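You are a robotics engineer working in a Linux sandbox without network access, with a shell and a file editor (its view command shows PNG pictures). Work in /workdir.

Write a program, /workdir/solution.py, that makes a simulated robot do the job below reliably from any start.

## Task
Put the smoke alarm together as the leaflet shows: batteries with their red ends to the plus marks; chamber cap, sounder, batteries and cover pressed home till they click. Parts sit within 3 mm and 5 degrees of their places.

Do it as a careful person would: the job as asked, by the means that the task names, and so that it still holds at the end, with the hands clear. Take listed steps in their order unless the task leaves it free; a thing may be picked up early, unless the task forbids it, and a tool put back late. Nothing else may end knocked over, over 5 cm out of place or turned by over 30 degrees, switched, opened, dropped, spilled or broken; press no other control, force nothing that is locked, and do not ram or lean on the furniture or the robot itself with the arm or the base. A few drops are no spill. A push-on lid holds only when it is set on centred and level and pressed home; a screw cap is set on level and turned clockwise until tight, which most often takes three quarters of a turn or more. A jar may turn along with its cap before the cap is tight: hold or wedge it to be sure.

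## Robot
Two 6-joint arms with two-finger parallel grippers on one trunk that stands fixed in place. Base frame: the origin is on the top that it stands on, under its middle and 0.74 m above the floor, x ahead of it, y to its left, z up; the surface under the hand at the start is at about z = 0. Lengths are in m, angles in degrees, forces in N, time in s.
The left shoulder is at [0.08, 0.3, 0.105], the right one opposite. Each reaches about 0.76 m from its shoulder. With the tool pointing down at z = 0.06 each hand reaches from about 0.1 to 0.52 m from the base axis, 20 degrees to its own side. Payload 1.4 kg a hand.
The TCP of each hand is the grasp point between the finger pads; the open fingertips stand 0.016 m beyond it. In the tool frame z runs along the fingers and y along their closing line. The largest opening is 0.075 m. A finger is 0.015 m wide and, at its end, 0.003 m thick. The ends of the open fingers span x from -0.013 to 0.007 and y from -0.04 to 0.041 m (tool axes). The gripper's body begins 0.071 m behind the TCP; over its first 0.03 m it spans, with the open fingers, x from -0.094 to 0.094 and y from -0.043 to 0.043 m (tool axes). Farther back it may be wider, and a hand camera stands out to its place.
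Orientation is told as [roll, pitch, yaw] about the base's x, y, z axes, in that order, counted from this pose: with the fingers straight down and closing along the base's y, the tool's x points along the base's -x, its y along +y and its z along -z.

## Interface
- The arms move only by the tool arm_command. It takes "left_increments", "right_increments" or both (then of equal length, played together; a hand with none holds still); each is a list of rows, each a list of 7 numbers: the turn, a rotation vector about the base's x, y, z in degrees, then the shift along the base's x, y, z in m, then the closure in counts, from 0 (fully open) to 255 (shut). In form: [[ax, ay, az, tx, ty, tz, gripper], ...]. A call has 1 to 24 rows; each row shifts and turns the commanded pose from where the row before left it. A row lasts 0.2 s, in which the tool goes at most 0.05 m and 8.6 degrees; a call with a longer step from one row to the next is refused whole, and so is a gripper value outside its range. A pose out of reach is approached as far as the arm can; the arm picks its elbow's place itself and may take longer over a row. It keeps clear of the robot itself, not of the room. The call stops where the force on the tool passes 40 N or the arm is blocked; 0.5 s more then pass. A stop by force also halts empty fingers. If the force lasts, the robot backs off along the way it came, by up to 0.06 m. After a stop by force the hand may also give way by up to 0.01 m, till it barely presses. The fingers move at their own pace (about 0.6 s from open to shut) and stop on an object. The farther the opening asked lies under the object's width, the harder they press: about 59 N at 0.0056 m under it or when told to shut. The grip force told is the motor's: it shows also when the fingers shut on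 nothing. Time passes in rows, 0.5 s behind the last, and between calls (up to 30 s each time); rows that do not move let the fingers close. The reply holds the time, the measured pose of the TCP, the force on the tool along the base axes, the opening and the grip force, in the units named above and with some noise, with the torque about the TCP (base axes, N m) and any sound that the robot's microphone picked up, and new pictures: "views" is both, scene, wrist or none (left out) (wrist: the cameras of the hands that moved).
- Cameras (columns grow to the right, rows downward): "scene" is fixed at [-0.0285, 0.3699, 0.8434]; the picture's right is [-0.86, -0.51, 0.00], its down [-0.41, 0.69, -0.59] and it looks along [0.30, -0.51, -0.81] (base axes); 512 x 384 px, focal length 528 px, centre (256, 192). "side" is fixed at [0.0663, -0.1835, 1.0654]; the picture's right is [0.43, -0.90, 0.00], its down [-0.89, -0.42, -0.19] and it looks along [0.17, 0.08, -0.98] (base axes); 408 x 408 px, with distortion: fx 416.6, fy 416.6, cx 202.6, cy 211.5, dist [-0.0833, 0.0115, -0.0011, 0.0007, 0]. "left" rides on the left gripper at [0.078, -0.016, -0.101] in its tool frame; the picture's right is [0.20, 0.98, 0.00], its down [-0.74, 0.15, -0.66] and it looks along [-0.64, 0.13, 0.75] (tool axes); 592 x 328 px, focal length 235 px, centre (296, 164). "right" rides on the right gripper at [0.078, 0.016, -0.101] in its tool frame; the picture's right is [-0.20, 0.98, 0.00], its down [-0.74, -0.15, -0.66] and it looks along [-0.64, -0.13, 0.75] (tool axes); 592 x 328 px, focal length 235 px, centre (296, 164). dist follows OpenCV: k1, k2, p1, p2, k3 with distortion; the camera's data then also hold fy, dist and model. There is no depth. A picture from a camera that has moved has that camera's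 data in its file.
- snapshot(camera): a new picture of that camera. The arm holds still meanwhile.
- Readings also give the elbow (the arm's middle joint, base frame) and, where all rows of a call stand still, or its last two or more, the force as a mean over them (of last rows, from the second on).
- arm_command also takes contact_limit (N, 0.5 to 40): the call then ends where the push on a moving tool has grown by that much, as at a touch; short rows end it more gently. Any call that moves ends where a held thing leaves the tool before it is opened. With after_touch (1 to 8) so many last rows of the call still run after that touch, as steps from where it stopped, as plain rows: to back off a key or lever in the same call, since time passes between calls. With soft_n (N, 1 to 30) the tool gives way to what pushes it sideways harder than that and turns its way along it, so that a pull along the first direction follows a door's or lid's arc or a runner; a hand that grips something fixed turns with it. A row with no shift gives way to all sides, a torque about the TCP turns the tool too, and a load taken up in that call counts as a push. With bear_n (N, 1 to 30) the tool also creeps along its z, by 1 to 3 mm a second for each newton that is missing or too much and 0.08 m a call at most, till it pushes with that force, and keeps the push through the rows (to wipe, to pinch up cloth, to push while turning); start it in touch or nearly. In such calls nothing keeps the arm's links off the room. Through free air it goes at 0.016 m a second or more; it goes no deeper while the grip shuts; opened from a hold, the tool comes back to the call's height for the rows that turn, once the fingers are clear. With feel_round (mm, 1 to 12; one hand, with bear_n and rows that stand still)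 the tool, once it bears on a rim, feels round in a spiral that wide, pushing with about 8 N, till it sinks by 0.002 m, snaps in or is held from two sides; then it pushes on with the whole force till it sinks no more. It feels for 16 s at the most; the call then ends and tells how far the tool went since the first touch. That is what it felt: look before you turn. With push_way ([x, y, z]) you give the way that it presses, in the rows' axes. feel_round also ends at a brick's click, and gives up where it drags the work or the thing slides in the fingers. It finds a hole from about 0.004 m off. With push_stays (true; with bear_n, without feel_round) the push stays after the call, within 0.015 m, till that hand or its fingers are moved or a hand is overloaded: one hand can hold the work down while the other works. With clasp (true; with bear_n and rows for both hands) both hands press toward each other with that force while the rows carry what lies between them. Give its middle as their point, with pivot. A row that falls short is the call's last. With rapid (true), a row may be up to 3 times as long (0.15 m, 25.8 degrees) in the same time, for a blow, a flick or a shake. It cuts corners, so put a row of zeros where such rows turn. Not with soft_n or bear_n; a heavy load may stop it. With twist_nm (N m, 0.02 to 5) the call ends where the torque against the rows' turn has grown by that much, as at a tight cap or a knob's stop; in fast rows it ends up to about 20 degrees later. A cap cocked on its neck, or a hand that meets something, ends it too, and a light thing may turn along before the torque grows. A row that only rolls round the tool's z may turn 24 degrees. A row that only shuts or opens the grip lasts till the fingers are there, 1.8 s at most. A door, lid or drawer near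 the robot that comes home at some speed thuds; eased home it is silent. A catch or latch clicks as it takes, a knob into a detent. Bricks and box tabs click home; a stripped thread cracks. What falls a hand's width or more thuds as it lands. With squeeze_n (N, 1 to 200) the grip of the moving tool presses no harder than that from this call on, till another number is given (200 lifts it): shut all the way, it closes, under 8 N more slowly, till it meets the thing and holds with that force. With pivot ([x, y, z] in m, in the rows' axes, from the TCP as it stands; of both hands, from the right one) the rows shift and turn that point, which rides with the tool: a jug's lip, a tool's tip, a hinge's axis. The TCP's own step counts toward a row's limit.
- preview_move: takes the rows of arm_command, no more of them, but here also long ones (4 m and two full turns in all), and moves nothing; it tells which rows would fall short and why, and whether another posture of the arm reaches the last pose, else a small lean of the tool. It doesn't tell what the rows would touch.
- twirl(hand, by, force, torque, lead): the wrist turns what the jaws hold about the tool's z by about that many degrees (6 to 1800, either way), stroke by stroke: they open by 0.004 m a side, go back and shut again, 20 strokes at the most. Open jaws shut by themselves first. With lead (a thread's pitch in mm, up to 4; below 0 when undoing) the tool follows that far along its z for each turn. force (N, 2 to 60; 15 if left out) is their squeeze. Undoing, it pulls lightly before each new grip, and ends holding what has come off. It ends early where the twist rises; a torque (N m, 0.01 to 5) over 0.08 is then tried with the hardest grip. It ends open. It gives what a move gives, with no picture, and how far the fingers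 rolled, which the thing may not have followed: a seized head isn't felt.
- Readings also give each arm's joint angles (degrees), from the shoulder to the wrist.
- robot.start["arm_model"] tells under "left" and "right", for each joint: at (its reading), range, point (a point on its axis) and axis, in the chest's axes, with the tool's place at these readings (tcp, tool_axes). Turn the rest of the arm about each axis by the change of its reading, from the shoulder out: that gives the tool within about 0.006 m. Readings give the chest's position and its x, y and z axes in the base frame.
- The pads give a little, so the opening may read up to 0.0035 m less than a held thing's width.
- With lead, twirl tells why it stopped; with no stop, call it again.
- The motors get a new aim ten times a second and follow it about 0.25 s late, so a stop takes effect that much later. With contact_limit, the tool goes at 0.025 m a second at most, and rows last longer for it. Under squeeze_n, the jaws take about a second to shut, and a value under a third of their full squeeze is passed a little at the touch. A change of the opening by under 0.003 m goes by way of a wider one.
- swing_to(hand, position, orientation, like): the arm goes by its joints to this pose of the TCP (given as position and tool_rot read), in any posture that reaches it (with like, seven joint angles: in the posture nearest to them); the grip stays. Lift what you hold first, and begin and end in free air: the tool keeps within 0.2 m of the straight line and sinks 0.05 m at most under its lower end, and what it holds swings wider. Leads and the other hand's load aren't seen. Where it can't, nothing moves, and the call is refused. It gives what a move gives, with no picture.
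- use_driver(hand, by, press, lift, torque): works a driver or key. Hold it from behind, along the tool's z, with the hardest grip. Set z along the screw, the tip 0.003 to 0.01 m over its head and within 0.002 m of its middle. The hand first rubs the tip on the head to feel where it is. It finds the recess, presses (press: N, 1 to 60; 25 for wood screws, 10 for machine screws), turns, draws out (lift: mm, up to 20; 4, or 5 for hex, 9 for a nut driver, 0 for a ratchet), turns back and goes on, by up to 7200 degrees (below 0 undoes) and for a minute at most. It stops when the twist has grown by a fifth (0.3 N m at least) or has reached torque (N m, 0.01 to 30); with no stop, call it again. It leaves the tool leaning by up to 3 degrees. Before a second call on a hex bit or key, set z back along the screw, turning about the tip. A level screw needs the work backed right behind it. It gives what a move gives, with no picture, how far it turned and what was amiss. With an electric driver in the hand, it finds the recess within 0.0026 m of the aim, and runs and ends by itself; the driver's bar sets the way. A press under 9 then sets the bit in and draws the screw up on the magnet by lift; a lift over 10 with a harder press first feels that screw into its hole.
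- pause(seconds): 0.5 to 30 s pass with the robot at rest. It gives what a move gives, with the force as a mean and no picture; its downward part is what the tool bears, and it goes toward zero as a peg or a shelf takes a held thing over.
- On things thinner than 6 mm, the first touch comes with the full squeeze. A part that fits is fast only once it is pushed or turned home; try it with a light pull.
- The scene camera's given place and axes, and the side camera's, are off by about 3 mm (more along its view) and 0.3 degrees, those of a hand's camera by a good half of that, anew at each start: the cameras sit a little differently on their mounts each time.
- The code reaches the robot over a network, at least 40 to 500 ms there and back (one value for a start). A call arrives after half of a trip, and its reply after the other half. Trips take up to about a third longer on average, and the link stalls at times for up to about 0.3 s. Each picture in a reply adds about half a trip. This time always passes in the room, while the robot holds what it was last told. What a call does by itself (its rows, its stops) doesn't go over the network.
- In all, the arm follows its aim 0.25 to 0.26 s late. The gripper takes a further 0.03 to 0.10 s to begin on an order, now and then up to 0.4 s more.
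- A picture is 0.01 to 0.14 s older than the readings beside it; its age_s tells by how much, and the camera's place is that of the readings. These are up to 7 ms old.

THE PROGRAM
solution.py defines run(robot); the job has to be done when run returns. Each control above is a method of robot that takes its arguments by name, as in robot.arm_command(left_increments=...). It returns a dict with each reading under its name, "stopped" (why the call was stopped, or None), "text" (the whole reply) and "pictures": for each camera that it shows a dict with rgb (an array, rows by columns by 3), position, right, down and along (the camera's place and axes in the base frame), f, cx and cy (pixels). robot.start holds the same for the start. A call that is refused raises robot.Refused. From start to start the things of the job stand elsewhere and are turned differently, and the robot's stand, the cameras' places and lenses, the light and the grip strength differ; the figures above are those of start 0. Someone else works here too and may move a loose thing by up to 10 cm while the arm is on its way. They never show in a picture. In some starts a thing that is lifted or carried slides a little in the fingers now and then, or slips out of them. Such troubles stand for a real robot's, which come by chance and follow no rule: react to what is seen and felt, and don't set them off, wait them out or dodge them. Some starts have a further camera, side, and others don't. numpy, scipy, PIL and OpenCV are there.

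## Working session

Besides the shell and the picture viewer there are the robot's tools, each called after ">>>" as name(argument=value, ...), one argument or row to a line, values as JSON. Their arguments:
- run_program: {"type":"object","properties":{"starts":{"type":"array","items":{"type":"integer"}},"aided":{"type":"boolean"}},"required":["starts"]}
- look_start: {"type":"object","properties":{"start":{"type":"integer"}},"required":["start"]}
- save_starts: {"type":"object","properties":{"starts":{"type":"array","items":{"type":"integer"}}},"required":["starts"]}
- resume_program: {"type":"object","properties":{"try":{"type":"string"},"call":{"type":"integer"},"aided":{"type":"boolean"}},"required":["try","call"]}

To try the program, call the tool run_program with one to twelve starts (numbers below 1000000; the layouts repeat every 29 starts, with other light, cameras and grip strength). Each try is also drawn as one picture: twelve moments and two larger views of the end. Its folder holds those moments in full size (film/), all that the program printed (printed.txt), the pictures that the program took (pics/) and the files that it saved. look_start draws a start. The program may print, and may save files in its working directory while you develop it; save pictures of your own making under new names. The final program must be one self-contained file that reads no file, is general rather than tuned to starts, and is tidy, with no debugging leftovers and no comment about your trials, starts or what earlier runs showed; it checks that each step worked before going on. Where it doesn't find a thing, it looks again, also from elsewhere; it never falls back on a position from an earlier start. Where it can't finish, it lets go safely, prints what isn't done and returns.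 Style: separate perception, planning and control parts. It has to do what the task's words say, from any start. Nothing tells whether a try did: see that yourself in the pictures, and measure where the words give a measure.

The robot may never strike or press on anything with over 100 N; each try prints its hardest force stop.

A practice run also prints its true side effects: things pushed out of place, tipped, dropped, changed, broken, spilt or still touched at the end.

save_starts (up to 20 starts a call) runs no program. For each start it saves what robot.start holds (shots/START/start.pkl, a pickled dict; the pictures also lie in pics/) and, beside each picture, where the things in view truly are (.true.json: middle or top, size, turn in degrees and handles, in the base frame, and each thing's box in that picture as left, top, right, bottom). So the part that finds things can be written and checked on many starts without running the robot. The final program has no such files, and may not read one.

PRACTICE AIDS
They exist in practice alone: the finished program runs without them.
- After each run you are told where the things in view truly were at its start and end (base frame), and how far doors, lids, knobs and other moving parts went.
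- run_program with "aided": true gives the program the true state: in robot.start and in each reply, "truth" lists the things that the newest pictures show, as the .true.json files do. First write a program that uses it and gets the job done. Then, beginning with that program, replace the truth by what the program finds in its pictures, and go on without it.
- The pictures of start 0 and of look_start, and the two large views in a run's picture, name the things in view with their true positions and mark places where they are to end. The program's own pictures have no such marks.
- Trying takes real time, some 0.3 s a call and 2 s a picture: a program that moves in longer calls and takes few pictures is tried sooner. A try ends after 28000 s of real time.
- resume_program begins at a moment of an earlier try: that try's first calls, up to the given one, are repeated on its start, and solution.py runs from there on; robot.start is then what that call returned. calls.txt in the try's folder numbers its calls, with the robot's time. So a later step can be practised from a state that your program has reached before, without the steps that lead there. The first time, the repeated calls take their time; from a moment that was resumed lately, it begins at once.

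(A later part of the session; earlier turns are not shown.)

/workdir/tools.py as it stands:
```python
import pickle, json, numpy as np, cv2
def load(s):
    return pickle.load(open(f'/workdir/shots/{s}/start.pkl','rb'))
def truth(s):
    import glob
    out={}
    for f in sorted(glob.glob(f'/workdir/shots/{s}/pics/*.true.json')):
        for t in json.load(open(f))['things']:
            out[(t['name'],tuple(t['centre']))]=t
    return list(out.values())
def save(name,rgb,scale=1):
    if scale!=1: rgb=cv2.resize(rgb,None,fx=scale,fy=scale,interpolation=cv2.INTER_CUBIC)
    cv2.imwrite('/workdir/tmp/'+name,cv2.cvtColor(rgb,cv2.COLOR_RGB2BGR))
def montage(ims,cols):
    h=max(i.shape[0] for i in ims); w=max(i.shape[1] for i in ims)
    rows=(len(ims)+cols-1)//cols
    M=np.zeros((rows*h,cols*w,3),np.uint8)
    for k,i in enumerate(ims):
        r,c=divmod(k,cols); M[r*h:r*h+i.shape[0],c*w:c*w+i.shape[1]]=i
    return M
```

View /workdir/tmp/l.png

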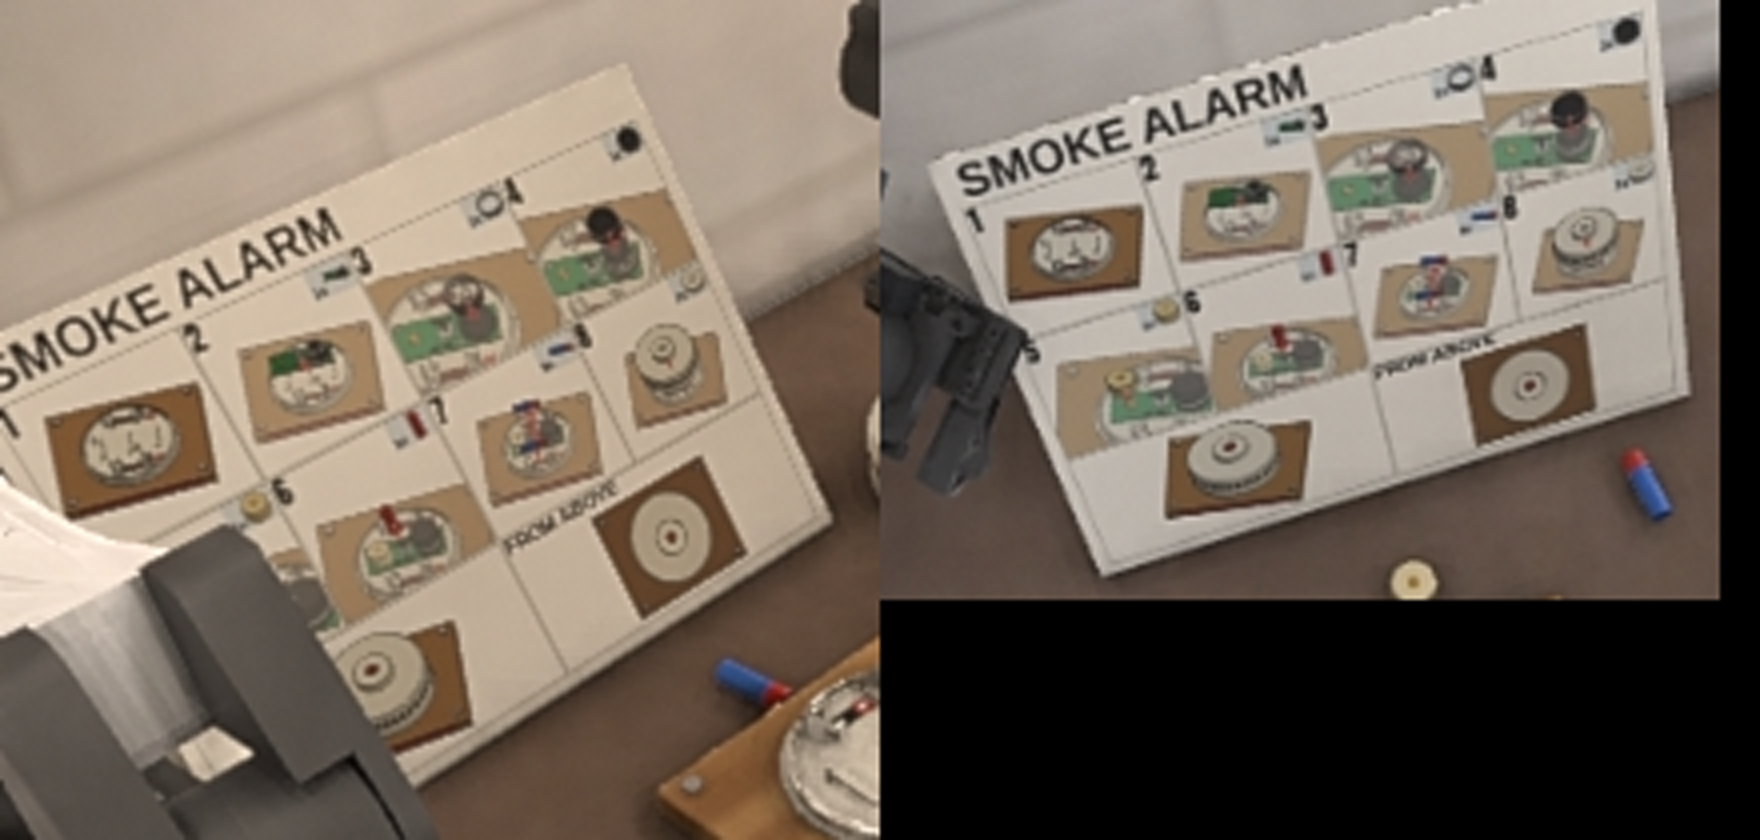

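```bash
cd /workdir; cat > kin0.py <<'E'
from tools import *
from scipy.spatial.transform import Rotation as Ro
def fk(model,q):
    R=np.eye(3);t=np.zeros(3)
    pts=[]
    for a,p,x,qq in zip(model['at'],model['point'],model['axis'],q):
        p=np.array(p);x=np.array(x)
        pts.append((R@p+t,R@x))
        if not x.any(): continue
        r=Ro.from_rotvec(x/np.linalg.norm(x)*np.radians(qq-a)).as_matrix()
        t=t+R@(p-r@p);R=R@r
    return R@np.array(model['tcp'])+t, R@np.array(model['tool_axes']).T, pts
np.set_printoptions(precision=4,suppress=True)
for s in (0,1,5):
  st=load(s)
  for h in ('left','right'):
    p,R,pts=fk(st['arm_model'][h],[0,0,0,90,90,90,0])
    print(h,p,R.ravel()); print(np.array([np.r_[a,b] for a,b in pts]))
  break
# board location
for s in range(29):
    st=load(s); out=[]
    for c in ('scene','side'):
        p=st['pictures'][c]; im=p['rgb'].astype(float)
        hsv=cv2.cvtColor(p['rgb'],cv2.COLOR_RGB2HSV)
        m=((hsv[...,0]>8)&(hsv[...,0]<22)&(hsv[...,1]>110)&(hsv[...,2]>100)).astype(np.uint8)
        m=cv2.morphologyEx(m,cv2.MORPH_CLOSE,np.ones((7,7)))
        n,l,stt,ce=cv2.connectedComponentsWithStats(m)
        if n<2: continue
        k=1+np.argmax(stt[1:,4]); v,u=np.nonzero(l==k)
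        d=((u-p['cx'])/p['f'])[:,None]*p['right']+((v-p['cy'])/p['f'])[:,None]*p['down']+p['along']
        P=p['position']+d*((0.015-p['position'][2])/d[:,2])[:,None]
        r=cv2.minAreaRect((P[:,:2]*1000).astype(np.float32))
        out.append(np.round(np.r_[r[0],r[1],r[2]]).astype(int).tolist())
    print(s,out)
E
python3 kin0.py
```

```text
left [0.281  0.2999 0.0838] [-1.      0.     -0.0001  0.      1.     -0.      0.      0.     -1.    ]
[[ 0.06    0.3    -0.0409  0.      0.     -1.    ]
 [ 0.08    0.3     0.      0.0001  1.      0.    ]
 [ 0.08    0.3     0.      0.      0.      0.    ]
 [ 0.08    0.2999  0.264   0.0001  1.     -0.    ]
 [ 0.325   0.2999  0.3241  0.0001  1.     -0.    ]
 [ 0.3645  0.2999  0.2501  1.     -0.     -0.0001]
 [ 0.325   0.3     0.2147  0.0001  0.      1.    ]]
right [ 0.281  -0.3     0.0838] [-1.      0.      0.      0.      1.     -0.     -0.0001 -0.0001 -1.    ]
[[ 0.06   -0.3    -0.0409  0.      0.      1.    ]
 [ 0.08   -0.3     0.      0.      1.      0.    ]
 [ 0.08   -0.3     0.      0.      0.      0.    ]
 [ 0.08   -0.3     0.264   0.      1.     -0.    ]
 [ 0.325  -0.3     0.324   0.      1.     -0.    ]
 [ 0.3644 -0.3     0.25   -1.      0.     -0.    ]
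 [ 0.325  -0.3     0.2147  0.     -0.     -1.    ]]
0 [[433, 126, 16, 67, 74], [285, -46, 177, 217, 45]]
1 [[326, -101, 182, 224, 0], [323, -87, 221, 179, 90]]
2 [[298, -6, 227, 121, 35], [321, -92, 181, 223, 0]]
3 [[313, -237, 174, 216, 0], [375, -305, 88, 42, 89]]
4 [[313, -189, 181, 220, 0], [320, -214, 175, 177, 2]]
5 [[322, 211, 184, 236, 0], [322, 213, 176, 224, 0]]
6 [[307, 202, 178, 219, 1], [316, 210, 217, 167, 90]]
7 [[321, 207, 178, 233, 0], [323, 214, 246, 184, 89]]
8 [[387, 6, 16, 40, 58], [302, -28, 135, 94, 3]]
9 [[340, -170, 197, 95, 27], [322, -89, 180, 222, 1]]
10 [[319, 213, 179, 233, 1], [335, 269, 207, 116, 4]]
11 [[329, -246, 179, 223, 0], [317, -282, 174, 123, 1]]
12 [[204, -93, 192, 90, 24], [221, -193, 189, 223, 0]]
13 [[312, -215, 186, 76, 30], [274, -93, 179, 147, 0]]
14 [[332, -232, 181, 225, 0], [320, -303, 181, 101, 1]]
15 [[326, -54, 179, 185, 0], [318, -92, 180, 222, 0]]
16 [[321, -199, 183, 226, 0], [316, -171, 177, 176, 2]]
17 [[326, -197, 179, 237, 1], [322, -188, 179, 222, 1]]
18 [[323, -102, 190, 228, 1], [317, -89, 223, 181, 90]]
19 [[319, -133, 176, 237, 0], [321, -128, 181, 205, 1]]
20 [[318, 212, 228, 179, 90], [315, 208, 177, 227, 1]]
21 [[317, -165, 173, 95, 1], [324, -93, 182, 222, 0]]
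22 [[323, -171, 179, 183, 0], [323, -189, 185, 224, 0]]
23 [[314, -240, 229, 180, 90], [325, -225, 188, 176, 90]]
24 [[318, -97, 218, 180, 89], [325, -175, 185, 88, 7]]
25 [[318, -273, 176, 132, 0], [318, -241, 175, 225, 1]]
26 [[318, 214, 183, 231, 0], [327, 149, 114, 184, 89]]
27 [[314, -179, 215, 179, 90], [323, -184, 237, 181, 90]]
28 [[322, -195, 174, 219, 1], [322, -165, 179, 180, 1]]
```

```bash
cd /workdir; cat > solution.py <<'E'
import numpy as np, pickle, os, time
from scipy.spatial.transform import Rotation as Ro
np.set_printoptions(precision=4,suppress=True,linewidth=200)
DOWN=np.diag([-1.,1,-1])
def rot(r,p,y): return Ro.from_euler('xyz',[r,p,y],degrees=True).as_matrix()@DOWN
LOG=[]
class Arm:
    def __init__(s,robot,h):
        s.r=robot;s.h=h;s.read(robot.start);s.cp=s.p.copy();s.cR=s.R.copy();s.g=0
    def read(s,d):
        s.d=d;s.p=np.array(d[s.h+'_position']);s.R=rot(*d[s.h+'_tool_rot'])
    def move(s,p,R,views=None,step=0.03,hold=0,**k):
        dp=np.array(p)-s.cp;rv=Ro.from_matrix(R@s.cR.T).as_rotvec(degrees=True)
        n=int(max(1,np.ceil(np.linalg.norm(dp)/step),np.ceil(np.linalg.norm(rv)/7)))
        rows=[list(rv/n)+list(dp/n)+[s.g]]*n+[[0]*6+[s.g]]*hold
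        rows=[[float(x) for x in r] for r in rows]
        if views:k['views']=views
        d=s.r.arm_command(**{s.h+'_increments':rows},**k);s.read(d);s.cp=np.array(p,float);s.cR=R
        print(s.h,'t',d['t'],'cmd',s.cp,'err mm',(s.p-s.cp)*1000,'deg',Ro.from_matrix(s.R@R.T).as_rotvec(degrees=True),'F',d[s.h+'_wrist_force'],d['stopped'])
        LOG.append(d)
        return d
def run(robot):
    print(os.getcwd(),os.path.exists('/workdir/tools.py'))
    R=Arm(robot,'right');L=Arm(robot,'left')
    LOG.append(robot.start)
    R.move([0.35,-0.25,0.17],rot(0,-10,0))
    for i in range(3): R.move(R.cp,R.cR)
    d=R.move([0.35,-0.1,0.17],rot(0,-10,0),'both')
    print(d['text']); print({k:v for k,v in d.items() if k not in('pictures','text')})
    for z in (0.2,0.14):
      for y in (-0.14,-0.03,0.08):
        R.move([0.41+z*0.65,y,z+0.01],rot(0,-35,0),'wrist',hold=1)
    R.move([0.38,-0.09,0.14],rot(0,0,0),'wrist',hold=1)
    for yaw in (0,45,90,-45,-80):
        c,s=np.cos(np.radians(yaw)),np.sin(np.radians(yaw))
        R.move([0.32+0.045*c,-0.09+0.045*s,0.085],rot(0,0,yaw),'wrist',hold=1)
    R.move([0.32,-0.09,0.085],rot(0,0,0),'wrist',hold=1)
    R.move([0.32,-0.09,0.085],rot(0,0,90),'wrist',hold=1)
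    R.move([0.38,-0.09,0.085],rot(0,25,0),'wrist',hold=1)
    R.move([0.30,-0.27,0.15],rot(0,0,0),'wrist',hold=1)
    R.move([0.30,-0.27,0.05],rot(0,0,0),'wrist',hold=1)
    R.move([0.30,-0.27,0.12],rot(0,0,0),'wrist',hold=1)
    R.move([0.50,-0.33,0.10],rot(0,-8,0),'wrist',hold=1)
    pickle.dump(LOG,open('log.pkl','wb'))
E
```

```text
(no output)
```

>>> run_program(
  starts=[1],
  aided=true,
)

```text
start 1: the program ran to its end; ended at 57 s after 24 calls; force stops 0; side effects: none; picture: runs/004_start1/film.png
truly, at the start (base frame, m): circuit board middle [0.107, 0.13, 0.013], turned -162.0 degrees; insect screen middle [0.387, 0.087, 0.005], turned 6.0 degrees; red test plunger middle [0.335, 0.31, 0.022], turned -160.0 degrees; chamber cap middle [0.291, 0.112, 0.006], turned -147.0 degrees; sounder middle [0.081, -0.018, 0.008], turned 119.0 degrees; blue battery middle [0.438, -0.081, 0.007], turned -172.0 degrees; blue battery middle [0.135, -0.186, 0.007], turned 51.0 degrees; alarm cover middle [0.494, -0.33, 0.027], turned -163.0 degrees; battery rest middle [0.265, -0.275, 0.006], turned -90.0 degrees; leaflet middle [0.617, -0.011, 0.133], turned -90.0 degrees
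truly, at the end (base frame, m): circuit board middle [0.107, 0.13, 0.013], turned -162.0 degrees; insect screen middle [0.387, 0.087, 0.005], turned 6.0 degrees; red test plunger middle [0.335, 0.31, 0.022], turned -160.0 degrees; chamber cap middle [0.291, 0.112, 0.006], turned -147.0 degrees; sounder middle [0.081, -0.018, 0.008], turned 119.0 degrees; blue battery middle [0.438, -0.081, 0.007], turned -172.0 degrees; blue battery middle [0.135, -0.186, 0.007], turned 51.0 degrees; alarm cover middle [0.494, -0.33, 0.027], turned -163.0 degrees; battery rest middle [0.265, -0.275, 0.006], turned -90.0 degrees; leaflet middle [0.617, -0.011, 0.133], turned -90.0 degrees
me': 'leaflet', 'centre': [0.617, -0.011, 0.133], 'size': [0.42, 0.193, 0.265], 'yaw': -90.0, 'tilt': 0, 'foot_top_z': [0.0, 0.265]}]}
right t 9.4 cmd [ 0.54 -0.14  0.21] err mm [-2.9  4.3  1.5] deg [ 0.8183 -0.1029  0.1743] F [-5.5, -0.9, -2.8] None
right t 10.9 cmd [ 0.54 -0.03  0.21] err mm [ -3.3 -83.    3.8] deg [ 0.4906 -0.3996  0.4459] F [-2.3, -1.1, -1.5] None
right t 12.1 cmd [0.54 0.08 0.21] err mm [  -3.4 -188.9    2.6] deg [ 0.5721 -0.4995  0.504 ] F [-2.5, -1.9, -0.9] None
right t 15.0 cmd [ 0.501 -0.14   0.15 ] err mm [   0.6 -187.2   -5.2] deg [ 0.0048  1.1    -0.5   ] F [4.5, 0.5, 1.5] None
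right t 17.0 cmd [ 0.501 -0.03   0.15 ] err mm [  -2.2 -190.1   -0.5] deg [ 0.3278 -0.0989  0.6297] F [-2.8, -1.4, -1.7] None
right t 19.1 cmd [0.501 0.08  0.15 ] err mm [  -0.2 -188.9    1.5] deg [ 0.5732 -0.1985  0.7025] F [-4.2, -1.8, -2.2] None
right t 21.7 cmd [ 0.38 -0.09  0.14] err mm [   1.2 -188.5   -1.6] deg [-0.3003 -0.1995 -0.2005] F [1.1, -0.3, -0.3] None
right t 23.4 cmd [ 0.365 -0.09   0.085] err mm [  -1.8 -189.5   -2.1] deg [-0.2989  0.6005 -0.1984] F [3.8, 0.2, 0.4] None
right t 26.0 cmd [ 0.3518 -0.0582  0.085 ] err mm [  -1.9198 -190.9198   -3.9   ] deg [-0.2077  0.6379 -0.8016] F [3.8, -0.2, 0.2] None
right t 28.7 cmd [ 0.32  -0.045  0.085] err mm [  -1.9 -190.3   -3. ] deg [-0.0957  0.7006 -0.7006] F [2.5, 0.7, 0.0] None
right t 33.9 cmd [ 0.3518 -0.1218  0.085 ] err mm [   0.0802 -189.8802   -1.7   ] deg [-0.2802 -0.426   0.7004] F [-0.4, 0.5, -0.9] None
right t 36.2 cmd [ 0.3278 -0.1343  0.085 ] err mm [  -1.7142 -189.2837   -3.    ] deg [-0.1702  0.3755  0.6996] F [3.6, -0.8, 1.5] None
right t 39.9 cmd [ 0.32  -0.09   0.085] err mm [  -3.9 -189.9   -3. ] deg [ 0.1005  0.0995 -0.6001] F [-1.9, -1.0, -0.4] None
right t 43.7 cmd [ 0.32  -0.09   0.085] err mm [  -0.4 -189.9   -2.8] deg [ 0.1018  0.2994 -0.6997] F [2.7, 0.3, 0.3] None
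right t 47.0 cmd [ 0.38  -0.09   0.085] err mm [ -20.5 -188.6   -1.9] deg [ 5.3134 -6.5809 26.3749] F [-4.1, -0.7, -0.3] None
right t 49.6 cmd [ 0.3  -0.27  0.15] err mm [ -20.7 -188.3   -3. ] deg [-5.6784 -5.5116 25.1203] F [3.9, -0.8, 1.9] None
right t 51.7 cmd [ 0.3  -0.27  0.05] err mm [ -20.  -190.     2.4] deg [-6.3259 -6.2823 25.1414] F [0.3, 0.6, 1.1] None
right t 53.5 cmd [ 0.3  -0.27  0.12] err mm [ -21.4 -189.    -9.3] deg [-5.6067 -5.3862 25.0312] F [-0.5, 0.5, -2.1] None
right t 56.2 cmd [ 0.5  -0.33  0.1 ] err mm [ -20.8 -191.     0.6] deg [-9.8767 -6.1439 24.5106] F [-8.1, 2.8, -3.1] None
```

```bash
cd /workdir/runs/004_start1; ls . pics | head -70 | tr '\n' ' '; cut -c1-400 printed.txt | head -40; cut -c1-300 calls.txt | head -12; python3 -c "
import pickle
L=pickle.load(open('log.pkl','rb'))
for i in (6,7,8,21): print(i,[l for l in L[i]['text'].split('\n') if not l.startswith(('left','chest'))], list(L[i].keys()))
"
```

```text
.: calls.txt film film.png log.pkl pics printed.txt solution.py  pics: 000_left.json 000_left.png 000_right.json 000_right.png 000_scene.json 000_scene.png 000_side.json 000_side.png 005_right.json 005_right.png 005_scene.json 005_scene.png 006_right.json 006_right.png 007_right.json 007_right.png 008_right.json 008_right.png 010_right.json 010_right.png 011_right.json 011_right.png 012_right.json 012_right.png 014_right.json 014_right.png 015_right.json 015_right.png 016_right.json 016_right.png 018_right.json 018_right.png 019_right.json 019_right.png 021_right.json 021_right.png 022_right.json 022_right.png 024_right.json 024_right.png 025_right.json 025_right.png 027_right.json 027_right.png 028_right.json 028_right.png 029_right.json 029_right.png 031_right.json 031_right.png /workdir/runs/004_start1 True
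right t 1.4 cmd [ 0.35 -0.25  0.17] err mm [ 1.3  1.  -1.3] deg [0.2957 0.5    0.0508] F [6.2, 1.5, 3.7] None
right t 2.5 cmd [ 0.35 -0.25  0.17] err mm [ 1.1  1.4 -1.4] deg [0.2952 0.6003 0.1505] F [2.8, 0.0, 1.9] None
right t 3.6 cmd [ 0.35 -0.25  0.17] err mm [ 1.1  1.4 -1.4] deg [0.2952 0.6003 0.1505] F [2.4, 0.4, 2.2] None
right t 4.7 cmd [ 0.35 -0.25  0.17] err mm [ 1.2  1.5 -1.5] deg [0.2952 0.6003 0.1505] F [0.2, -0.3, 0.0] None
right t 6.6 cmd [ 0.35 -0.1   0.17] err mm [ 1.2  2.3 -2.2] deg [ 0.6895 -0.0982  0.4222] F [-3.8, -3.8, -3.0] None
t: 6.6
left_position: [0.3969, 0.2946, 0.1123]
left_tool_rot: [-0.5, 0.8, -0.2]
left_wrist_force: [0.8, -0.6, -0.7]
left_ft_torque: [0.0, -0.02, 0.01]
left_opening: 0.0751
left_finger_force: 0.0
left_joint angles: [0.6, 25.2, 0.0, 76.7, 78.9, 89.5, 0.4]
left_elbow: [0.1931, 0.2991, 0.3441]
right_position: [0.3512, -0.0977, 0.1678]
right_tool_rot: [0.7, -10.1, 0.3]
right_wrist_force: [-3.8, -3.8, -3.0]
right_ft_torque: [0.06, 0.01, 0.1]
right_opening: 0.0751
right_finger_force: 0.0
right_joint angles: [33.3, 19.5, 0.0, 70.9, 80.7, 94.9, 32.6]
right_elbow: [0.1461, -0.2435, 0.3549]
right joints allow a turn about the tool's z of: [80.0, -160.0]
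chest position: [-0.0001, -0.0001, 0.105]
chest axes: [[1.0, 0.0, 0.0], [0.0, 1.0, 0.0], [0.0, 0.0, 1.0]]
{'stopped': None, 't': 6.6, 'left_position': [0.3969, 0.2946, 0.1123], 'left_tool_rot': [-0.5, 0.8, -0.2], 'left_wrist_force': [0.8, -0.6, -0.7], 'left_ft_torque': [0.0, -0.02, 0.01], 'left_opening': 0.0751, 'left_finger_force': 0.0, 'left_joint angles': [0.6, 25.2, 0.0, 76.7, 78.9, 89.5, 0.4], 'left_elbow': [0.1931, 0.2991, 0.3441], 'right_position': [0.3512, -0.0977, 0.1678], 'right_tool_rot': [
right t 9.4 cmd [ 0.54 -0.14  0.21] err mm [-2.9  4.3  1.5] deg [ 0.8183 -0.1029  0.1743] F [-5.5, -0.9, -2.8] None
right t 10.9 cmd [ 0.54 -0.03  0.21] err mm [ -3.3 -83.    3.8] deg [ 0.4906 -0.3996  0.4459] F [-2.3, -1.1, -1.5] None
right t 12.1 cmd [0.54 0.08 0.21] err mm [  -3.4 -188.9    2.6] deg [ 0.5721 -0.4995  0.504 ] F [-2.5, -1.9, -0.9] None
right t 15.0 cmd [ 0.501 -0.14   0.15 ] err mm [   0.6 -187.2   -5.2] deg [ 0.0048  1.1    -0.5   ] F [4.5, 0.5, 1.5] None
right t 17.0 cmd [ 0.501 -0.03   0.15 ] err mm [  -2.2 -190.1   -0.5] deg [ 0.3278 -0.0989  0.6297] F [-2.8, -1.4, -1.7] None
right t 19.1 cmd [0.501 0.08  0.15 ] err mm [  -0.2 -188.9    1.5] deg [ 0.5732 -0.1985  0.7025] F [-4.2, -1.8, -2.2] None
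right t 21.7 cmd [ 0.38 -0.09  0.14] err mm [   1.2 -188.5   -1.6] deg [-0.3003 -0.1995 -0.2005] F [1.1, -0.3, -0.3] None
right t 23.4 cmd [ 0.365 -0.09   0.085] err mm [  -1.8 -189.5   -2.1] deg [-0.2989  0.6005 -0.1984] F [3.8, 0.2, 0.4] None
right t 26.0 cmd [ 0.3518 -0.0582  0.085 ] err mm [  -1.9198 -190.9198   -3.9   ] deg [-0.2077  0.6379 -0.8016] F [3.8, -0.2, 0.2] None
right t 28.7 cmd [ 0.32  -0.045  0.085] err mm [  -1.9 -190.3   -3. ] deg [-0.0957  0.7006 -0.7006] F [2.5, 0.7, 0.0] None
right t 33.9 cmd [ 0.3518 -0.1218  0.085 ] err mm [   0.0802 -189.8802   -1.7   ] deg [-0.2802 -0.426   0.7004] F [-0.4, 0.5, -0.9] None
right t 36.2 cmd [ 0.3278 -0.1343  0.085 ] err mm [  -1.7142 -189.2837   -3.    ] deg [-0.1702  0.3755  0.6996] F [3.6, -0.8, 1.5] None
right t 39.9 cmd [ 0.32  -0.09   0.085] err mm [  -3.9 -189.9   -3. ] deg [ 0.1005  0.0995 -0.6001] F [-1.9, -1.0, -0.4] None
1 1.4 s arm_command
2 2.5 s arm_command
3 3.6 s arm_command
4 4.7 s arm_command
5 6.6 s arm_command
6 9.4 s arm_command
7 10.9 s arm_command
8 12.1 s arm_command
9 15.0 s arm_command
10 17.0 s arm_command
11 19.1 s arm_command
12 21.7 s arm_command
6 ['t: 9.4', 'right_position: [0.5371, -0.1357, 0.2115]', 'right_tool_rot: [1.0, -35.1, -0.4]', 'right_wrist_force: [-5.5, -0.9, -2.8]', 'right_ft_torque: [0.06, 0.01, 0.0]', 'right_opening: 0.0751', 'right_finger_force: 0.0', 'right_joint angles: [21.2, 39.8, 0.0, 33.8, 72.9, 101.3, 17.9]', 'right_elbow: [0.235, -0.2324, 0.3105]', "right joints allow a turn about the tool's z of: [100.0, -140.0]"] ['stopped', 'text', 't', 'left_position', 'left_tool_rot', 'left_wrist_force', 'left_ft_torque', 'left_opening', 'left_finger_force', 'left_joint angles', 'left_elbow', 'right_position', 'right_tool_rot', 'right_wrist_force', 'right_ft_torque', 'right_opening',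 'right_finger_force', 'right_joint angles', 'right_elbow', "right joints allow a turn about the tool's z of", 'chest position', 'chest axes', 'truth', 'pictures']
7 ['t: 10.9', 'right_position: [0.5367, -0.113, 0.2138]', 'right_tool_rot: [0.6, -35.4, 0.1]', 'right_wrist_force: [-2.3, -1.1, -1.5]', 'right_ft_torque: [0.01, -0.03, 0.08]', 'right_opening: 0.0751', 'right_finger_force: 0.0', 'right_joint angles: [24.0, 47.5, 0.0, 18.8, 80.4, 102.9, 19.8]', 'right_elbow: [0.2566, -0.2133, 0.2829]', "right hand out of reach, approached as far as the arm can: row 2 (row 2: the arm can't take that pose from this posture; short by 0.03 m and 0.0 degrees)", "right joints allow a turn about the tool's z of: [100.0, 0.0]"] ['stopped', 'text', 't', 'left_position', 'left_tool_rot', 'left_wrist_force', 'left_ft_torque', 'left_opening', 'left_finger_force', 'left_joint angles', 'left_elbow', 'right_position', 'right_tool_rot', 'right_wrist_force', 'right_ft_torque', 'right_opening', 'right_finger_force', 'right_joint angles', 'right_elbow', 'right hand out of reach, approached as far as the arm can', "right joints allow a turn about the tool's z of", 'chest position', 'chest axes', 'truth', 'pictures']
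8 ['t: 12.1', 'right_position: [0.5366, -0.1089, 0.2126]', 'right_tool_rot: [0.7, -35.5, 0.1]', 'right_wrist_force: [-2.5, -1.9, -0.9]', 'right_ft_torque: [0.04, -0.06, 0.07]', 'right_opening: 0.0751', 'right_finger_force: 0.0', 'right_joint angles: [24.4, 48.8, 0.0, 16.7, 81.3, 103.2, 20.2]', 'right_elbow: [0.2619, -0.2086, 0.2796]', "right hand out of reach, approached as far as the arm can: row 1 (row 1: the arm can't take that pose from this posture; short by 0.022 m and 0.0 degrees)", "right joints allow a turn about the tool's z of: [100.0, 0.0]"] ['stopped', 'text', 't', 'left_position', 'left_tool_rot', 'left_wrist_force', 'left_ft_torque', 'left_opening', 'left_finger_force', 'left_joint angles', 'left_elbow', 'right_position', 'right_tool_rot', 'right_wrist_force', 'right_ft_torque', 'right_opening', 'right_finger_force', 'right_joint angles', 'right_elbow', 'right hand out of reach, approached as far as the arm can', "right joints allow a turn about the tool's z of", 'chest position', 'chest axes', 'truth', 'pictures']
21 ['t: 49.6', 'right_position: [0.2793, -0.4583, 0.147]', 'right_tool_rot: [-6.7, -4.1, 25.4]', 'right_wrist_force: [3.9, -0.8, 1.9]', 'right_ft_torque: [0.03, 0.06, 0.03]', 'right_opening: 0.0751', 'right_finger_force: 0.1', 'right_joint angles: [-27.9, -2.2, 0.0, 101.5, 72.8, 90.7, -53.1]', 'right_elbow: [0.0677, -0.3062, 0.368]', "right joints allow a turn about the tool's z of: [180.0, -60.0]"] ['stopped', 'text', 't', 'left_position', 'left_tool_rot', 'left_wrist_force', 'left_ft_torque', 'left_opening', 'left_finger_force', 'left_joint angles', 'left_elbow', 'right_position', 'right_tool_rot', 'right_wrist_force', 'right_ft_torque', 'right_opening', 'right_finger_force', 'right_joint angles', 'right_elbow', "right joints allow a turn about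 the tool's z of", 'chest position', 'chest axes', 'truth', 'pictures']
```

View /workdir/runs/004_start1/film.png

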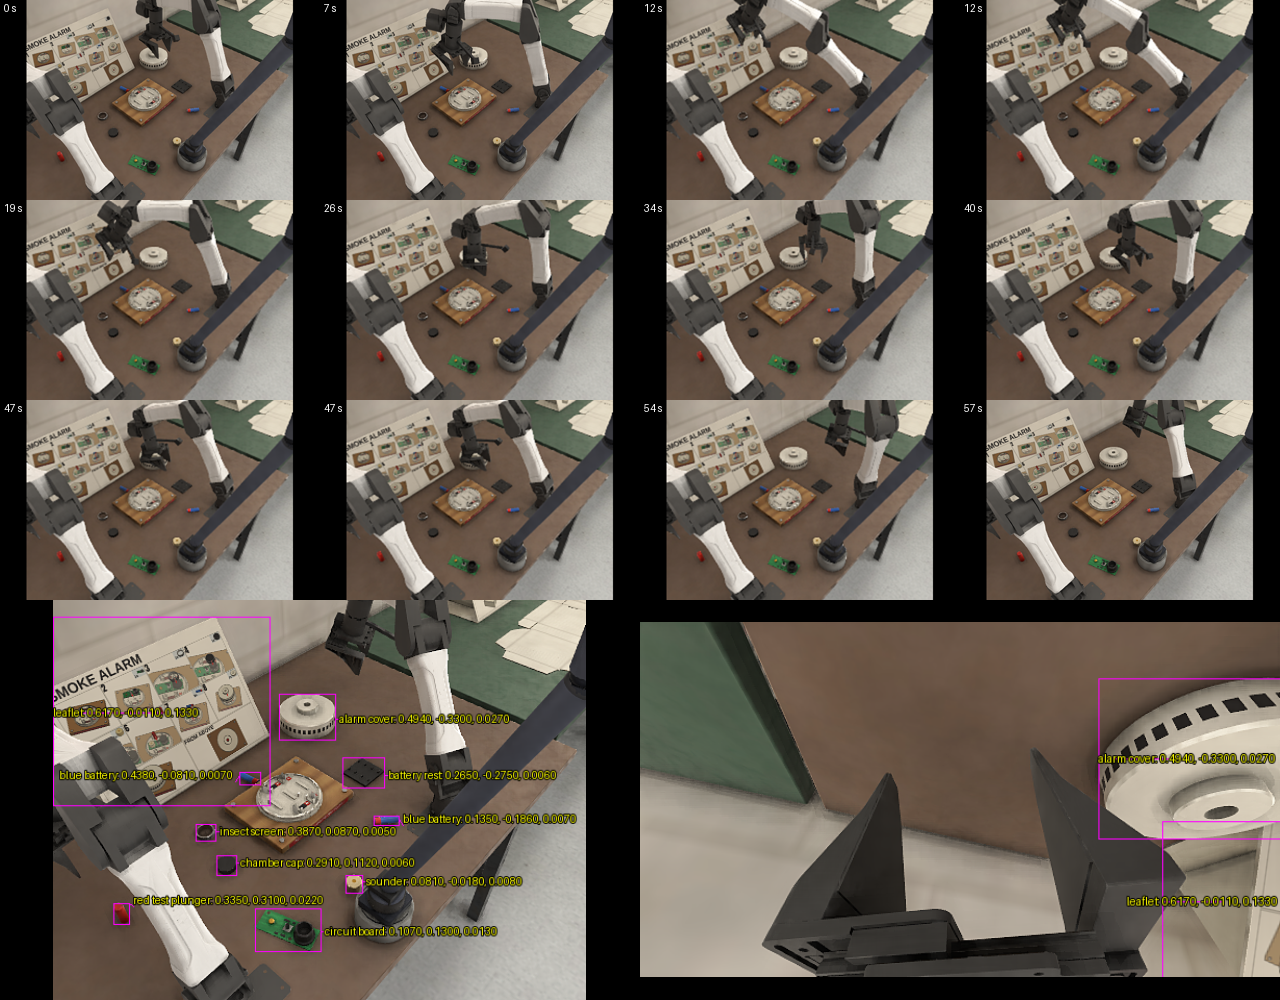

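```bash
cd /workdir; cat > armlib.py <<'E'
import numpy as np, pickle
from scipy.spatial.transform import Rotation as Ro
np.set_printoptions(precision=4,suppress=True,linewidth=200)
DOWN=np.diag([-1.,1,-1])
def rot(r,p,y): return Ro.from_euler('xyz',[r,p,y],degrees=True).as_matrix()@DOWN
def Rx(a): return Ro.from_euler('x',a,degrees=True).as_matrix()
def Ry(a): return Ro.from_euler('y',a,degrees=True).as_matrix()
def Rz(a): return Ro.from_euler('z',a,degrees=True).as_matrix()
LO=np.array([-148,-88,2,-88,2,-118.]);HI=np.array([173,118,175,88,178,118.])
L1=0.264;L2=np.hypot(.245,.06);A2=np.degrees(np.arctan2(.245,.06))
def fk(h,q):
    s=1 if h=='right' else -1
    B=np.array([.06,-.3*s,.105]);R1=Rz(s*q[0])
    th=q[1]+q[2]+q[3]-180
    P=np.array([.02,0,0])+Ry(q[1])@[0,0,L1]+Ry(q[1]+q[2]-90)@[.245,0,.06]+Ry(th)@[0,0,-.074]
    R=R1@Ry(th)@Rx(-s*(q[4]-90))@Rz(-s*q[5])@DOWN
    return B+R1@P+R@[.044,0,.1662],R
def ik(h,p,R,m=2):
    s=1 if h=='right' else -1
    W=np.array(p)-R@[.044,0,.1662]-[.06,-.3*s,.105]
    a=np.degrees(np.arctan2(W[1],W[0]))
    th,b,c=Ro.from_matrix(Rz(-a)@R@DOWN).as_euler('YXZ',degrees=True)
    P=Rz(-a)@W-[.02,0,0]+Ry(th)@[0,0,.074]
    d=np.hypot(P[0],P[2]);cs=(d*d-L1*L1-L2*L2)/(2*L1*L2)
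    if abs(cs)>0.985: return None
    e=np.arccos(cs)
    q2=np.degrees(np.arctan2(P[0],P[2])-np.arctan2(L2*np.sin(e),L1+L2*cs))
    q3=np.degrees(e)+90-A2
    q=np.array([s*a,q2,q3,th+180-q2-q3,90-s*b,-s*c])
    return q if np.all(q>LO+m) and np.all(q<HI-m) else None
LOG=[]
class Arm:
    def __init__(s,robot,h):
        s.r=robot;s.h=h;s.read(robot.start);s.cp=s.p.copy();s.cR=s.R.copy();s.g=0
    def read(s,d):
        s.d=d;s.p=np.array(d[s.h+'_position']);s.R=rot(*d[s.h+'_tool_rot']);s.q=np.delete(d[s.h+'_joint angles'],2)
    def play(s,poses,views=None,hold=0,tag='',**k):
        rows=[];p,R=s.cp,s.cR
        for a,b in poses:
            rows.append([float(x) for x in list(Ro.from_matrix(b@R.T).as_rotvec(degrees=True))+list(a-p)+[s.g]]);p,R=a,b
        rows+=[[0]*6+[s.g]]*hold
        while rows:
            kk=dict(k)
            if views and len(rows)<=24:kk['views']=views
            d=s.r.arm_command(**{s.h+'_increments':rows[:24]},**kk);rows=rows[24:]
        s.read(d);s.cp=np.array(p,float);s.cR=R
        extra=[l for l in d['text'].split('\n') if not l.startswith(('left_','right_','chest','t:')) and 'joints allow' not in l]
        print(len(LOG),tag,s.h[0],'t',d['t'],'cmd',s.cp,'err',((s.p-s.cp)*1000).round(1),Ro.from_matrix(s.R@R.T).as_rotvec(degrees=True).round(1),'F',d[s.h+'_wrist_force'],'op',d[s.h+'_opening'],d[s.h+'_finger_force'],extra)
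        d['hand']=s.h;d['tag']=tag;LOG.append(d)
        return d
    def line(s,p,R=None,views=None,step=0.03,**k):
        R=s.cR if R is None else R
        dp=np.array(p)-s.cp;rv=Ro.from_matrix(R@s.cR.T).as_rotvec(degrees=True)
        n=int(max(1,np.ceil(np.linalg.norm(dp)/step),np.ceil(np.linalg.norm(rv)/7)))
        return s.play([(s.cp+dp*i/n,Ro.from_rotvec(rv*i/n,degrees=True).as_matrix()@s.cR) for i in range(1,n+1)],views,**k)
    def go(s,p,R,views=None,**k):
        q1=ik(s.h,p,R);q0=ik(s.h,s.cp,s.cR,-1)
        if q1 is None: print('unreachable',p);return None
        P=[fk(s.h,q0+(q1-q0)*t) for t in np.linspace(0,1,21)]
        n=max(max(np.linalg.norm(a[0]-b[0])/.04,np.degrees(Ro.from_matrix(a[1]@b[1].T).magnitude())/8) for a,b in zip(P,P[1:]))
        n=max(1,int(np.ceil(n*20)))
        return s.play([fk(s.h,q0+(q1-q0)*i/n) for i in range(1,n+1)],views,**k)
def dump(): pickle.dump(LOG,open('log.pkl','wb'))
E
python3 -c "
from armlib import *
from tools import *
for s in range(0,40,3):
  st=load(s)
  for h in('left','right'):
    q=np.delete(st['arm_model'][h]['at'],2);p,R=fk(h,q)
    print(h,((p-st[h+'_position'])*1000).round(1),Ro.from_matrix(R@rot(*st[h+'_tool_rot']).T).as_rotvec(degrees=True).round(1),(ik(h,p,R,-2)-q).round(2).max(), end=' | ')
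  print()
L=pickle.load(open('runs/004_start1/log.pkl','rb'))
for d in L[10::3]:
    h='right';p,R=fk(h,np.delete(d[h+'_joint angles'],2));print(((p-d[h+'_position'])*1000).round(1),Ro.from_matrix(R@rot(*d[h+'_tool_rot']).T).as_rotvec(degrees=True).round(1))
for z in (0.01,0.04,0.08,0.12,0.16,0.2):
  for pit in (0,-10,-20,-30,-45):
    o=[]
    for yaw in (0,60,90,110):
        rs=[r for r in np.arange(0,.8,.005) if ik('right',[.06+r,-.3,z],Ry(pit)@Rz(yaw)@DOWN) is not None]
        o.append('%.2f-%.2f'%(rs[0],rs[-1]) if rs else '-')
    print(z,pit,o)
"
cat > solution.py <<'E'
import sys; sys.path.insert(0,'/workdir')
from armlib import *
def run(robot):
    R=Arm(robot,'right');L=Arm(robot,'left')
    def lean(h,p,pit,yaw):
        a=np.degrees(np.arctan2(p[1]-(-.3 if h=='right' else .3),p[0]-.06))
        return Rz(a)@Ry(pit)@Rz(yaw-a)@DOWN
    for p in ([.54,.16,.18],[.54,.06,.18],[.50,.12,.12],[.50,.03,.12]):
        L.go(p,rot(0,-42,-5),'wrist',hold=1,tag='leaf')
    L.go([.3,.35,.15],rot(0,-5,0))
    for p in ([.54,-.16,.18],[.54,-.07,.18],[.50,-.13,.12],[.50,-.04,.12]):
        R.go(p,rot(0,-42,5),'wrist',hold=1,tag='leaf')
    R.go([0.38,-0.09,0.13],rot(0,0,0),'wrist',hold=1,tag='base')
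    for yaw in (-60,-20,0,45,90,135):
        c,s=np.cos(np.radians(yaw)),np.sin(np.radians(yaw))
        R.go([0.32+0.045*c,-0.09+0.045*s,0.075],rot(0,0,yaw),'wrist',hold=1,tag='base')
        R.go([0.32-0.01*c,-0.09-0.01*s,0.075],rot(0,0,yaw),'wrist',hold=1,tag='base')
    R.go([0.30,-0.15,0.1],rot(0,0,0))
    R.go([0.29,-0.27,0.06],rot(0,0,0),'wrist',hold=1,tag='rest')
    R.go([0.30,-0.27,0.12],rot(0,0,0))
    R.go([0.49,-0.33,0.11],rot(0,-5,0),'wrist',hold=1,tag='cover')
    R.go([0.30,-0.27,0.12],rot(0,0,0))
    R.go([0.145,-0.17,0.05],rot(0,0,50),'wrist',hold=1,tag='bat')
    R.go([0.135,-0.186,0.05],rot(0,0,140),'wrist',hold=1,tag='bat')
    R.go([0.135,-0.186,0.1],rot(0,0,90))
    R.go([0.09,-0.02,0.1],rot(0,0,60))
    R.go([0.09,-0.02,0.045],rot(0,0,60),'wrist',hold=1,tag='sounder')
    R.go([0.09,-0.02,0.1],rot(0,0,60))
    R.go([0.3,-0.35,0.12],rot(0,0,0))
    for n,p,z,yaws in (('plunger',[.335,.31],.075,[0]),('screen',[.387,.087],.045,[-30]),('cap',[.291,.112],.045,[-30]),('pcb',[.107,.13],.055,[20,-70,-160])):
        L.go([p[0],p[1],.11],rot(0,0,yaws[0]))
        for yaw in yaws:
            c,s=np.cos(np.radians(yaw)),np.sin(np.radians(yaw))
            for o in (0.04,-0.005): L.go([p[0]+o*c,p[1]+o*s,z],rot(0,0,yaw),'wrist',hold=1,tag=n)
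        L.line(L.cp+[0,0,.05])
    dump()
E
```

```text
left [ 0.2  0.1 -0.1] [-0. -0.  0.] -0.0 | right [ 0.1 -0.1  0.1] [ 0.  0. -0.] 0.0 | 
left [ 0.1  0.  -0. ] [-0.  0. -0.] -0.0 | right [-0.1 -0.1  0.1] [-0. -0. -0.] -0.0 | 
left [ 0.2 -0.1  0.2] [-0. -0. -0.] -0.0 | right [-0.2 -0.1  0. ] [ 0. -0.  0.] 0.0 | 
left [-0.1 -0.1  0.1] [ 0.  0. -0.] -0.0 | right [ 0.1  0.  -0.1] [ 0. -0. -0.] 0.0 | 
left [ 0.  -0.  -0.1] [ 0.  0. -0.] 0.0 | right [-0.  -0.1 -0. ] [ 0. -0.  0.] 0.0 | 
left [ 0.1 -0.  -0. ] [-0.  0. -0.] 0.0 | right [-0.1 -0.2 -0.1] [ 0.  0. -0.] 0.0 | 
left [0.  0.1 0.1] [-0. -0. -0.] -0.0 | right [ 0.1 -0.1 -0. ] [-0.  0.  0.] 0.0 | 
left [ 0.  -0.   0.1] [ 0.  0. -0.] 0.0 | right [-0.  -0.   0.2] [-0. -0. -0.] 0.0 | 
left [ 0.1 -0.  -0. ] [0.  0.  0.1] 0.0 | right [0.  0.1 0.1] [-0.  0. -0.] 0.0 | 
left [ 0.  -0.1  0.1] [-0.   0.1 -0. ] -0.0 | right [ 0.  -0.   0.2] [-0.  0.  0.] -0.0 | 
left [-0.  -0.  -0.1] [-0. -0.  0.] 0.0 | right [-0.  -0.2  0.2] [-0.  0.  0.] -0.0 | 
left [-0.2 -0.1  0.3] [ 0. -0. -0.] 0.0 | right [-0.  -0.2  0.1] [ 0. -0. -0.] -0.0 | 
left [0.1 0.  0.2] [ 0. -0. -0.] 0.0 | right [-0.  -0.2  0. ] [-0.  0. -0.] -0.0 | 
left [-0.  -0.2 -0. ] [-0.  0.  0.] -0.0 | right [-0.1  0.1 -0.2] [ 0. -0. -0.] -0.0 | 
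[-0.2  0.1 -0. ] [-0.  0. -0.]
[-0.   0.   0.3] [-0. -0.  0.]
[-0.  -0.2  0.1] [ 0. -0. -0.]
[0.6 0.1 0.4] [ 0.  -0.1 -0. ]
[0.1 0.2 0.1] [-0.  -0.1 -0. ]
0.01 0 ['0.00-0.47', '0.00-0.48', '0.00-0.51', '0.00-0.53']
0.01 -10 ['0.00-0.51', '0.00-0.53', '0.00-0.55', '0.00-0.57']
0.01 -20 ['0.02-0.55', '0.00-0.58', '0.00-0.59', '0.00-0.61']
0.01 -30 ['0.07-0.59', '0.00-0.61', '0.00-0.64', '0.00-0.65']
0.01 -45 ['0.14-0.66', '0.00-0.68', '0.00-0.70', '0.00-0.70']
0.04 0 ['0.00-0.45', '0.00-0.47', '0.00-0.49', '0.00-0.51']
0.04 -10 ['0.01-0.50', '0.01-0.52', '0.00-0.54', '0.00-0.56']
0.04 -20 ['0.03-0.54', '0.04-0.57', '0.00-0.58', '0.00-0.60']
0.04 -30 ['0.04-0.58', '0.07-0.61', '0.00-0.63', '0.00-0.65']
0.04 -45 ['0.12-0.65', '0.10-0.67', '0.00-0.69', '0.00-0.70']
0.08 0 ['0.03-0.42', '0.04-0.44', '0.06-0.47', '0.07-0.48']
0.08 -10 ['0.03-0.48', '0.04-0.51', '0.06-0.53', '0.07-0.54']
0.08 -20 ['0.04-0.53', '0.06-0.55', '0.07-0.57', '0.09-0.59']
0.08 -30 ['0.04-0.57', '0.07-0.59', '0.09-0.61', '0.10-0.63']
0.08 -45 ['0.10-0.64', '0.10-0.66', '0.12-0.68', '0.12-0.70']
0.12 0 ['0.07-0.38', '0.09-0.40', '0.10-0.42', '0.12-0.43']
0.12 -10 ['0.06-0.45', '0.07-0.48', '0.09-0.50', '0.10-0.52']
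0.12 -20 ['0.06-0.51', '0.07-0.53', '0.09-0.55', '0.10-0.57']
0.12 -30 ['0.05-0.55', '0.09-0.58', '0.10-0.60', '0.12-0.61']
0.12 -45 ['0.09-0.62', '0.12-0.65', '0.12-0.67', '0.14-0.68']
0.16 0 ['0.15-0.30', '0.17-0.32', '0.19-0.34', '0.21-0.35']
0.16 -10 ['0.10-0.41', '0.12-0.43', '0.13-0.46', '0.14-0.48']
0.16 -20 ['0.08-0.48', '0.10-0.51', '0.12-0.53', '0.12-0.55']
0.16 -30 ['0.07-0.53', '0.10-0.55', '0.12-0.58', '0.12-0.59']
0.16 -45 ['0.09-0.60', '0.12-0.62', '0.13-0.65', '0.14-0.67']
0.2 0 ['-', '-', '-', '-']
0.2 -10 ['0.18-0.33', '0.20-0.35', '0.21-0.39', '0.21-0.41']
0.2 -20 ['0.12-0.43', '0.14-0.47', '0.14-0.49', '0.15-0.52']
0.2 -30 ['0.09-0.50', '0.12-0.53', '0.13-0.55', '0.14-0.57']
0.2 -45 ['0.09-0.58', '0.12-0.60', '0.14-0.62', '0.14-0.65']
```

>>> run_program(
  starts=[1],
  aided=true,
)

```text
start 1: the program ran to its end; ended at 105 s after 52 calls; force stops 0; side effects: none; picture: runs/005_start1/film.png
truly, at the start (base frame, m): circuit board middle [0.107, 0.13, 0.013], turned -162.0 degrees; insect screen middle [0.387, 0.087, 0.005], turned 6.0 degrees; red test plunger middle [0.335, 0.31, 0.022], turned -160.0 degrees; chamber cap middle [0.291, 0.112, 0.006], turned -147.0 degrees; sounder middle [0.081, -0.018, 0.008], turned 119.0 degrees; blue battery middle [0.438, -0.081, 0.007], turned -172.0 degrees; blue battery middle [0.135, -0.186, 0.007], turned 51.0 degrees; alarm cover middle [0.494, -0.33, 0.027], turned -163.0 degrees; battery rest middle [0.265, -0.275, 0.006], turned -90.0 degrees; leaflet middle [0.617, -0.011, 0.133], turned -90.0 degrees
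truly, at the end (base frame, m): circuit board middle [0.107, 0.13, 0.013], turned -162.0 degrees; insect screen middle [0.387, 0.087, 0.005], turned 6.0 degrees; red test plunger middle [0.335, 0.31, 0.022], turned -160.0 degrees; chamber cap middle [0.291, 0.112, 0.006], turned -147.0 degrees; sounder middle [0.081, -0.018, 0.008], turned 119.0 degrees; blue battery middle [0.438, -0.081, 0.007], turned -172.0 degrees; blue battery middle [0.135, -0.186, 0.007], turned 51.0 degrees; alarm cover middle [0.494, -0.33, 0.027], turned -163.0 degrees; battery rest middle [0.265, -0.275, 0.006], turned -90.0 degrees; leaflet middle [0.617, -0.011, 0.133], turned -90.0 degrees
rr [ 9.2 11.2 -3. ] [ -1.   -0.1 -83.2] F [0.8, -1.0, -2.8] op 0.0751 0.1 []
31  r t 68.2 cmd [ 0.3  -0.35  0.12] err [12.3 11.6 -0.6] [ -0.5  -0.2 -83.8] F [2.7, 0.9, -0.2] op 0.0751 0.1 []
32  l t 69.5 cmd [0.335 0.31  0.11 ] err [-4.5 -0.3 -3. ] [-0.3  0.4  0. ] F [-1.0, 0.9, 1.3] op 0.0751 0.1 []
33 plunger l t 70.9 cmd [0.375 0.31  0.075] err [-1.4  0.  -1.5] [-0.3  0.2  0. ] F [-4.7, 1.1, -1.2] op 0.0751 0.1 []
34 plunger l t 72.6 cmd [0.33  0.31  0.075] err [ 1.9 -0.7 -1.7] [-0.3  0.6  0.1] F [2.5, -0.4, 0.4] op 0.0751 0.1 []
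35  l t 74.1 cmd [0.33  0.31  0.125] err [ 1.7 -1.8 -7.6] [-0.3  1.   0. ] F [0.5, 1.0, -1.5] op 0.0751 0.1 []
36  l t 76.4 cmd [0.387 0.087 0.11 ] err [1.7 0.8 3.3] [-0.6 -0.2 -0.1] F [-5.2, 4.2, -2.5] op 0.0751 0.1 []
37 screen l t 77.9 cmd [0.4216 0.067  0.045 ] err [-4.   4.6  5.9] [-0.1  0.4  0. ] F [-4.0, 2.3, -0.9] op 0.0751 0.0 []
38 screen l t 79.6 cmd [0.3827 0.0895 0.045 ] err [ 1.1  1.1 -2. ] [ 0.1  0.8 -0.1] F [3.9, -2.6, 0.8] op 0.0751 0.0 []
39  l t 81.0 cmd [0.3827 0.0895 0.095 ] err [ 1.2  1.  -4.8] [ 0.1  0.8 -0.2] F [0.0, 0.0, -2.4] op 0.0751 0.0 []
40  l t 82.5 cmd [0.291 0.112 0.11 ] err [ 1.3  0.6 -1. ] [ 0.1  0.8 -0.2] F [5.0, -3.1, 1.7] op 0.0751 0.1 []
41 cap l t 84.0 cmd [0.3256 0.092  0.045 ] err [-2.5 -2.4  5.5] [-0.6 -0.2 -0.1] F [-0.7, 0.5, 0.7] op 0.0751 0.1 []
42 cap l t 85.7 cmd [0.2867 0.1145 0.045 ] err [-0.4 -0.7 -2.1] [ 0.1  0.8 -0.2] F [1.7, -0.5, 0.9] op 0.0751 0.0 []
43  l t 87.2 cmd [0.2867 0.1145 0.095 ] err [-2.6  1.2 -6.9] [ 0.2  1.  -0.2] F [0.1, 0.4, -2.3] op 0.0751 0.1 []
44  l t 89.5 cmd [0.107 0.13  0.11 ] err [ 2.7 -1.4  0.4] [-0.6 -0.2 -0.3] F [3.4, -1.2, 1.6] op 0.0751 0.0 []
45 pcb l t 91.0 cmd [0.1446 0.1437 0.055 ] err [ 0.5 -3.5  5.8] [-0.4 -0.4 -0.2] F [-1.2, -0.5, 2.2] op 0.0751 0.0 []
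46 pcb l t 92.7 cmd [0.1023 0.1283 0.055 ] err [ 3.2 -2.9  2.8] [-0.6 -0.1 -0.1] F [2.4, -1.5, 0.6] op 0.0751 0.1 []
47 pcb l t 96.4 cmd [0.1207 0.0924 0.055 ] err [ 1.4  5.  -0.5] [0.6 0.2 0.7] F [0.1, 2.0, -1.1] op 0.0751 0.1 []
48 pcb l t 98.1 cmd [0.1053 0.1347 0.055 ] err [ 3.2 -3.8  0.3] [-0.4 -0.1  0. ] F [0.8, -1.7, -0.2] op 0.0751 0.0 []
49 pcb l t 101.8 cmd [0.0694 0.1163 0.055 ] err [ 1.1 -3.   0.3] [-0.5  0.1  0.6] F [1.0, -1.5, 0.5] op 0.0751 0.0 []
50 pcb l t 103.5 cmd [0.1117 0.1317 0.055 ] err [ 0.  -5.  -0.7] [-0.4  0.1  0.1] F [-1.0, -1.9, 0.4] op 0.0751 0.0 []
51  l t 104.9 cmd [0.1117 0.1317 0.105 ] err [ 1.1  1.1 -4.1] [0.7 0.1 0.1] F [0.1, 0.7, -3.4] op 0.0751 0.0 []
```

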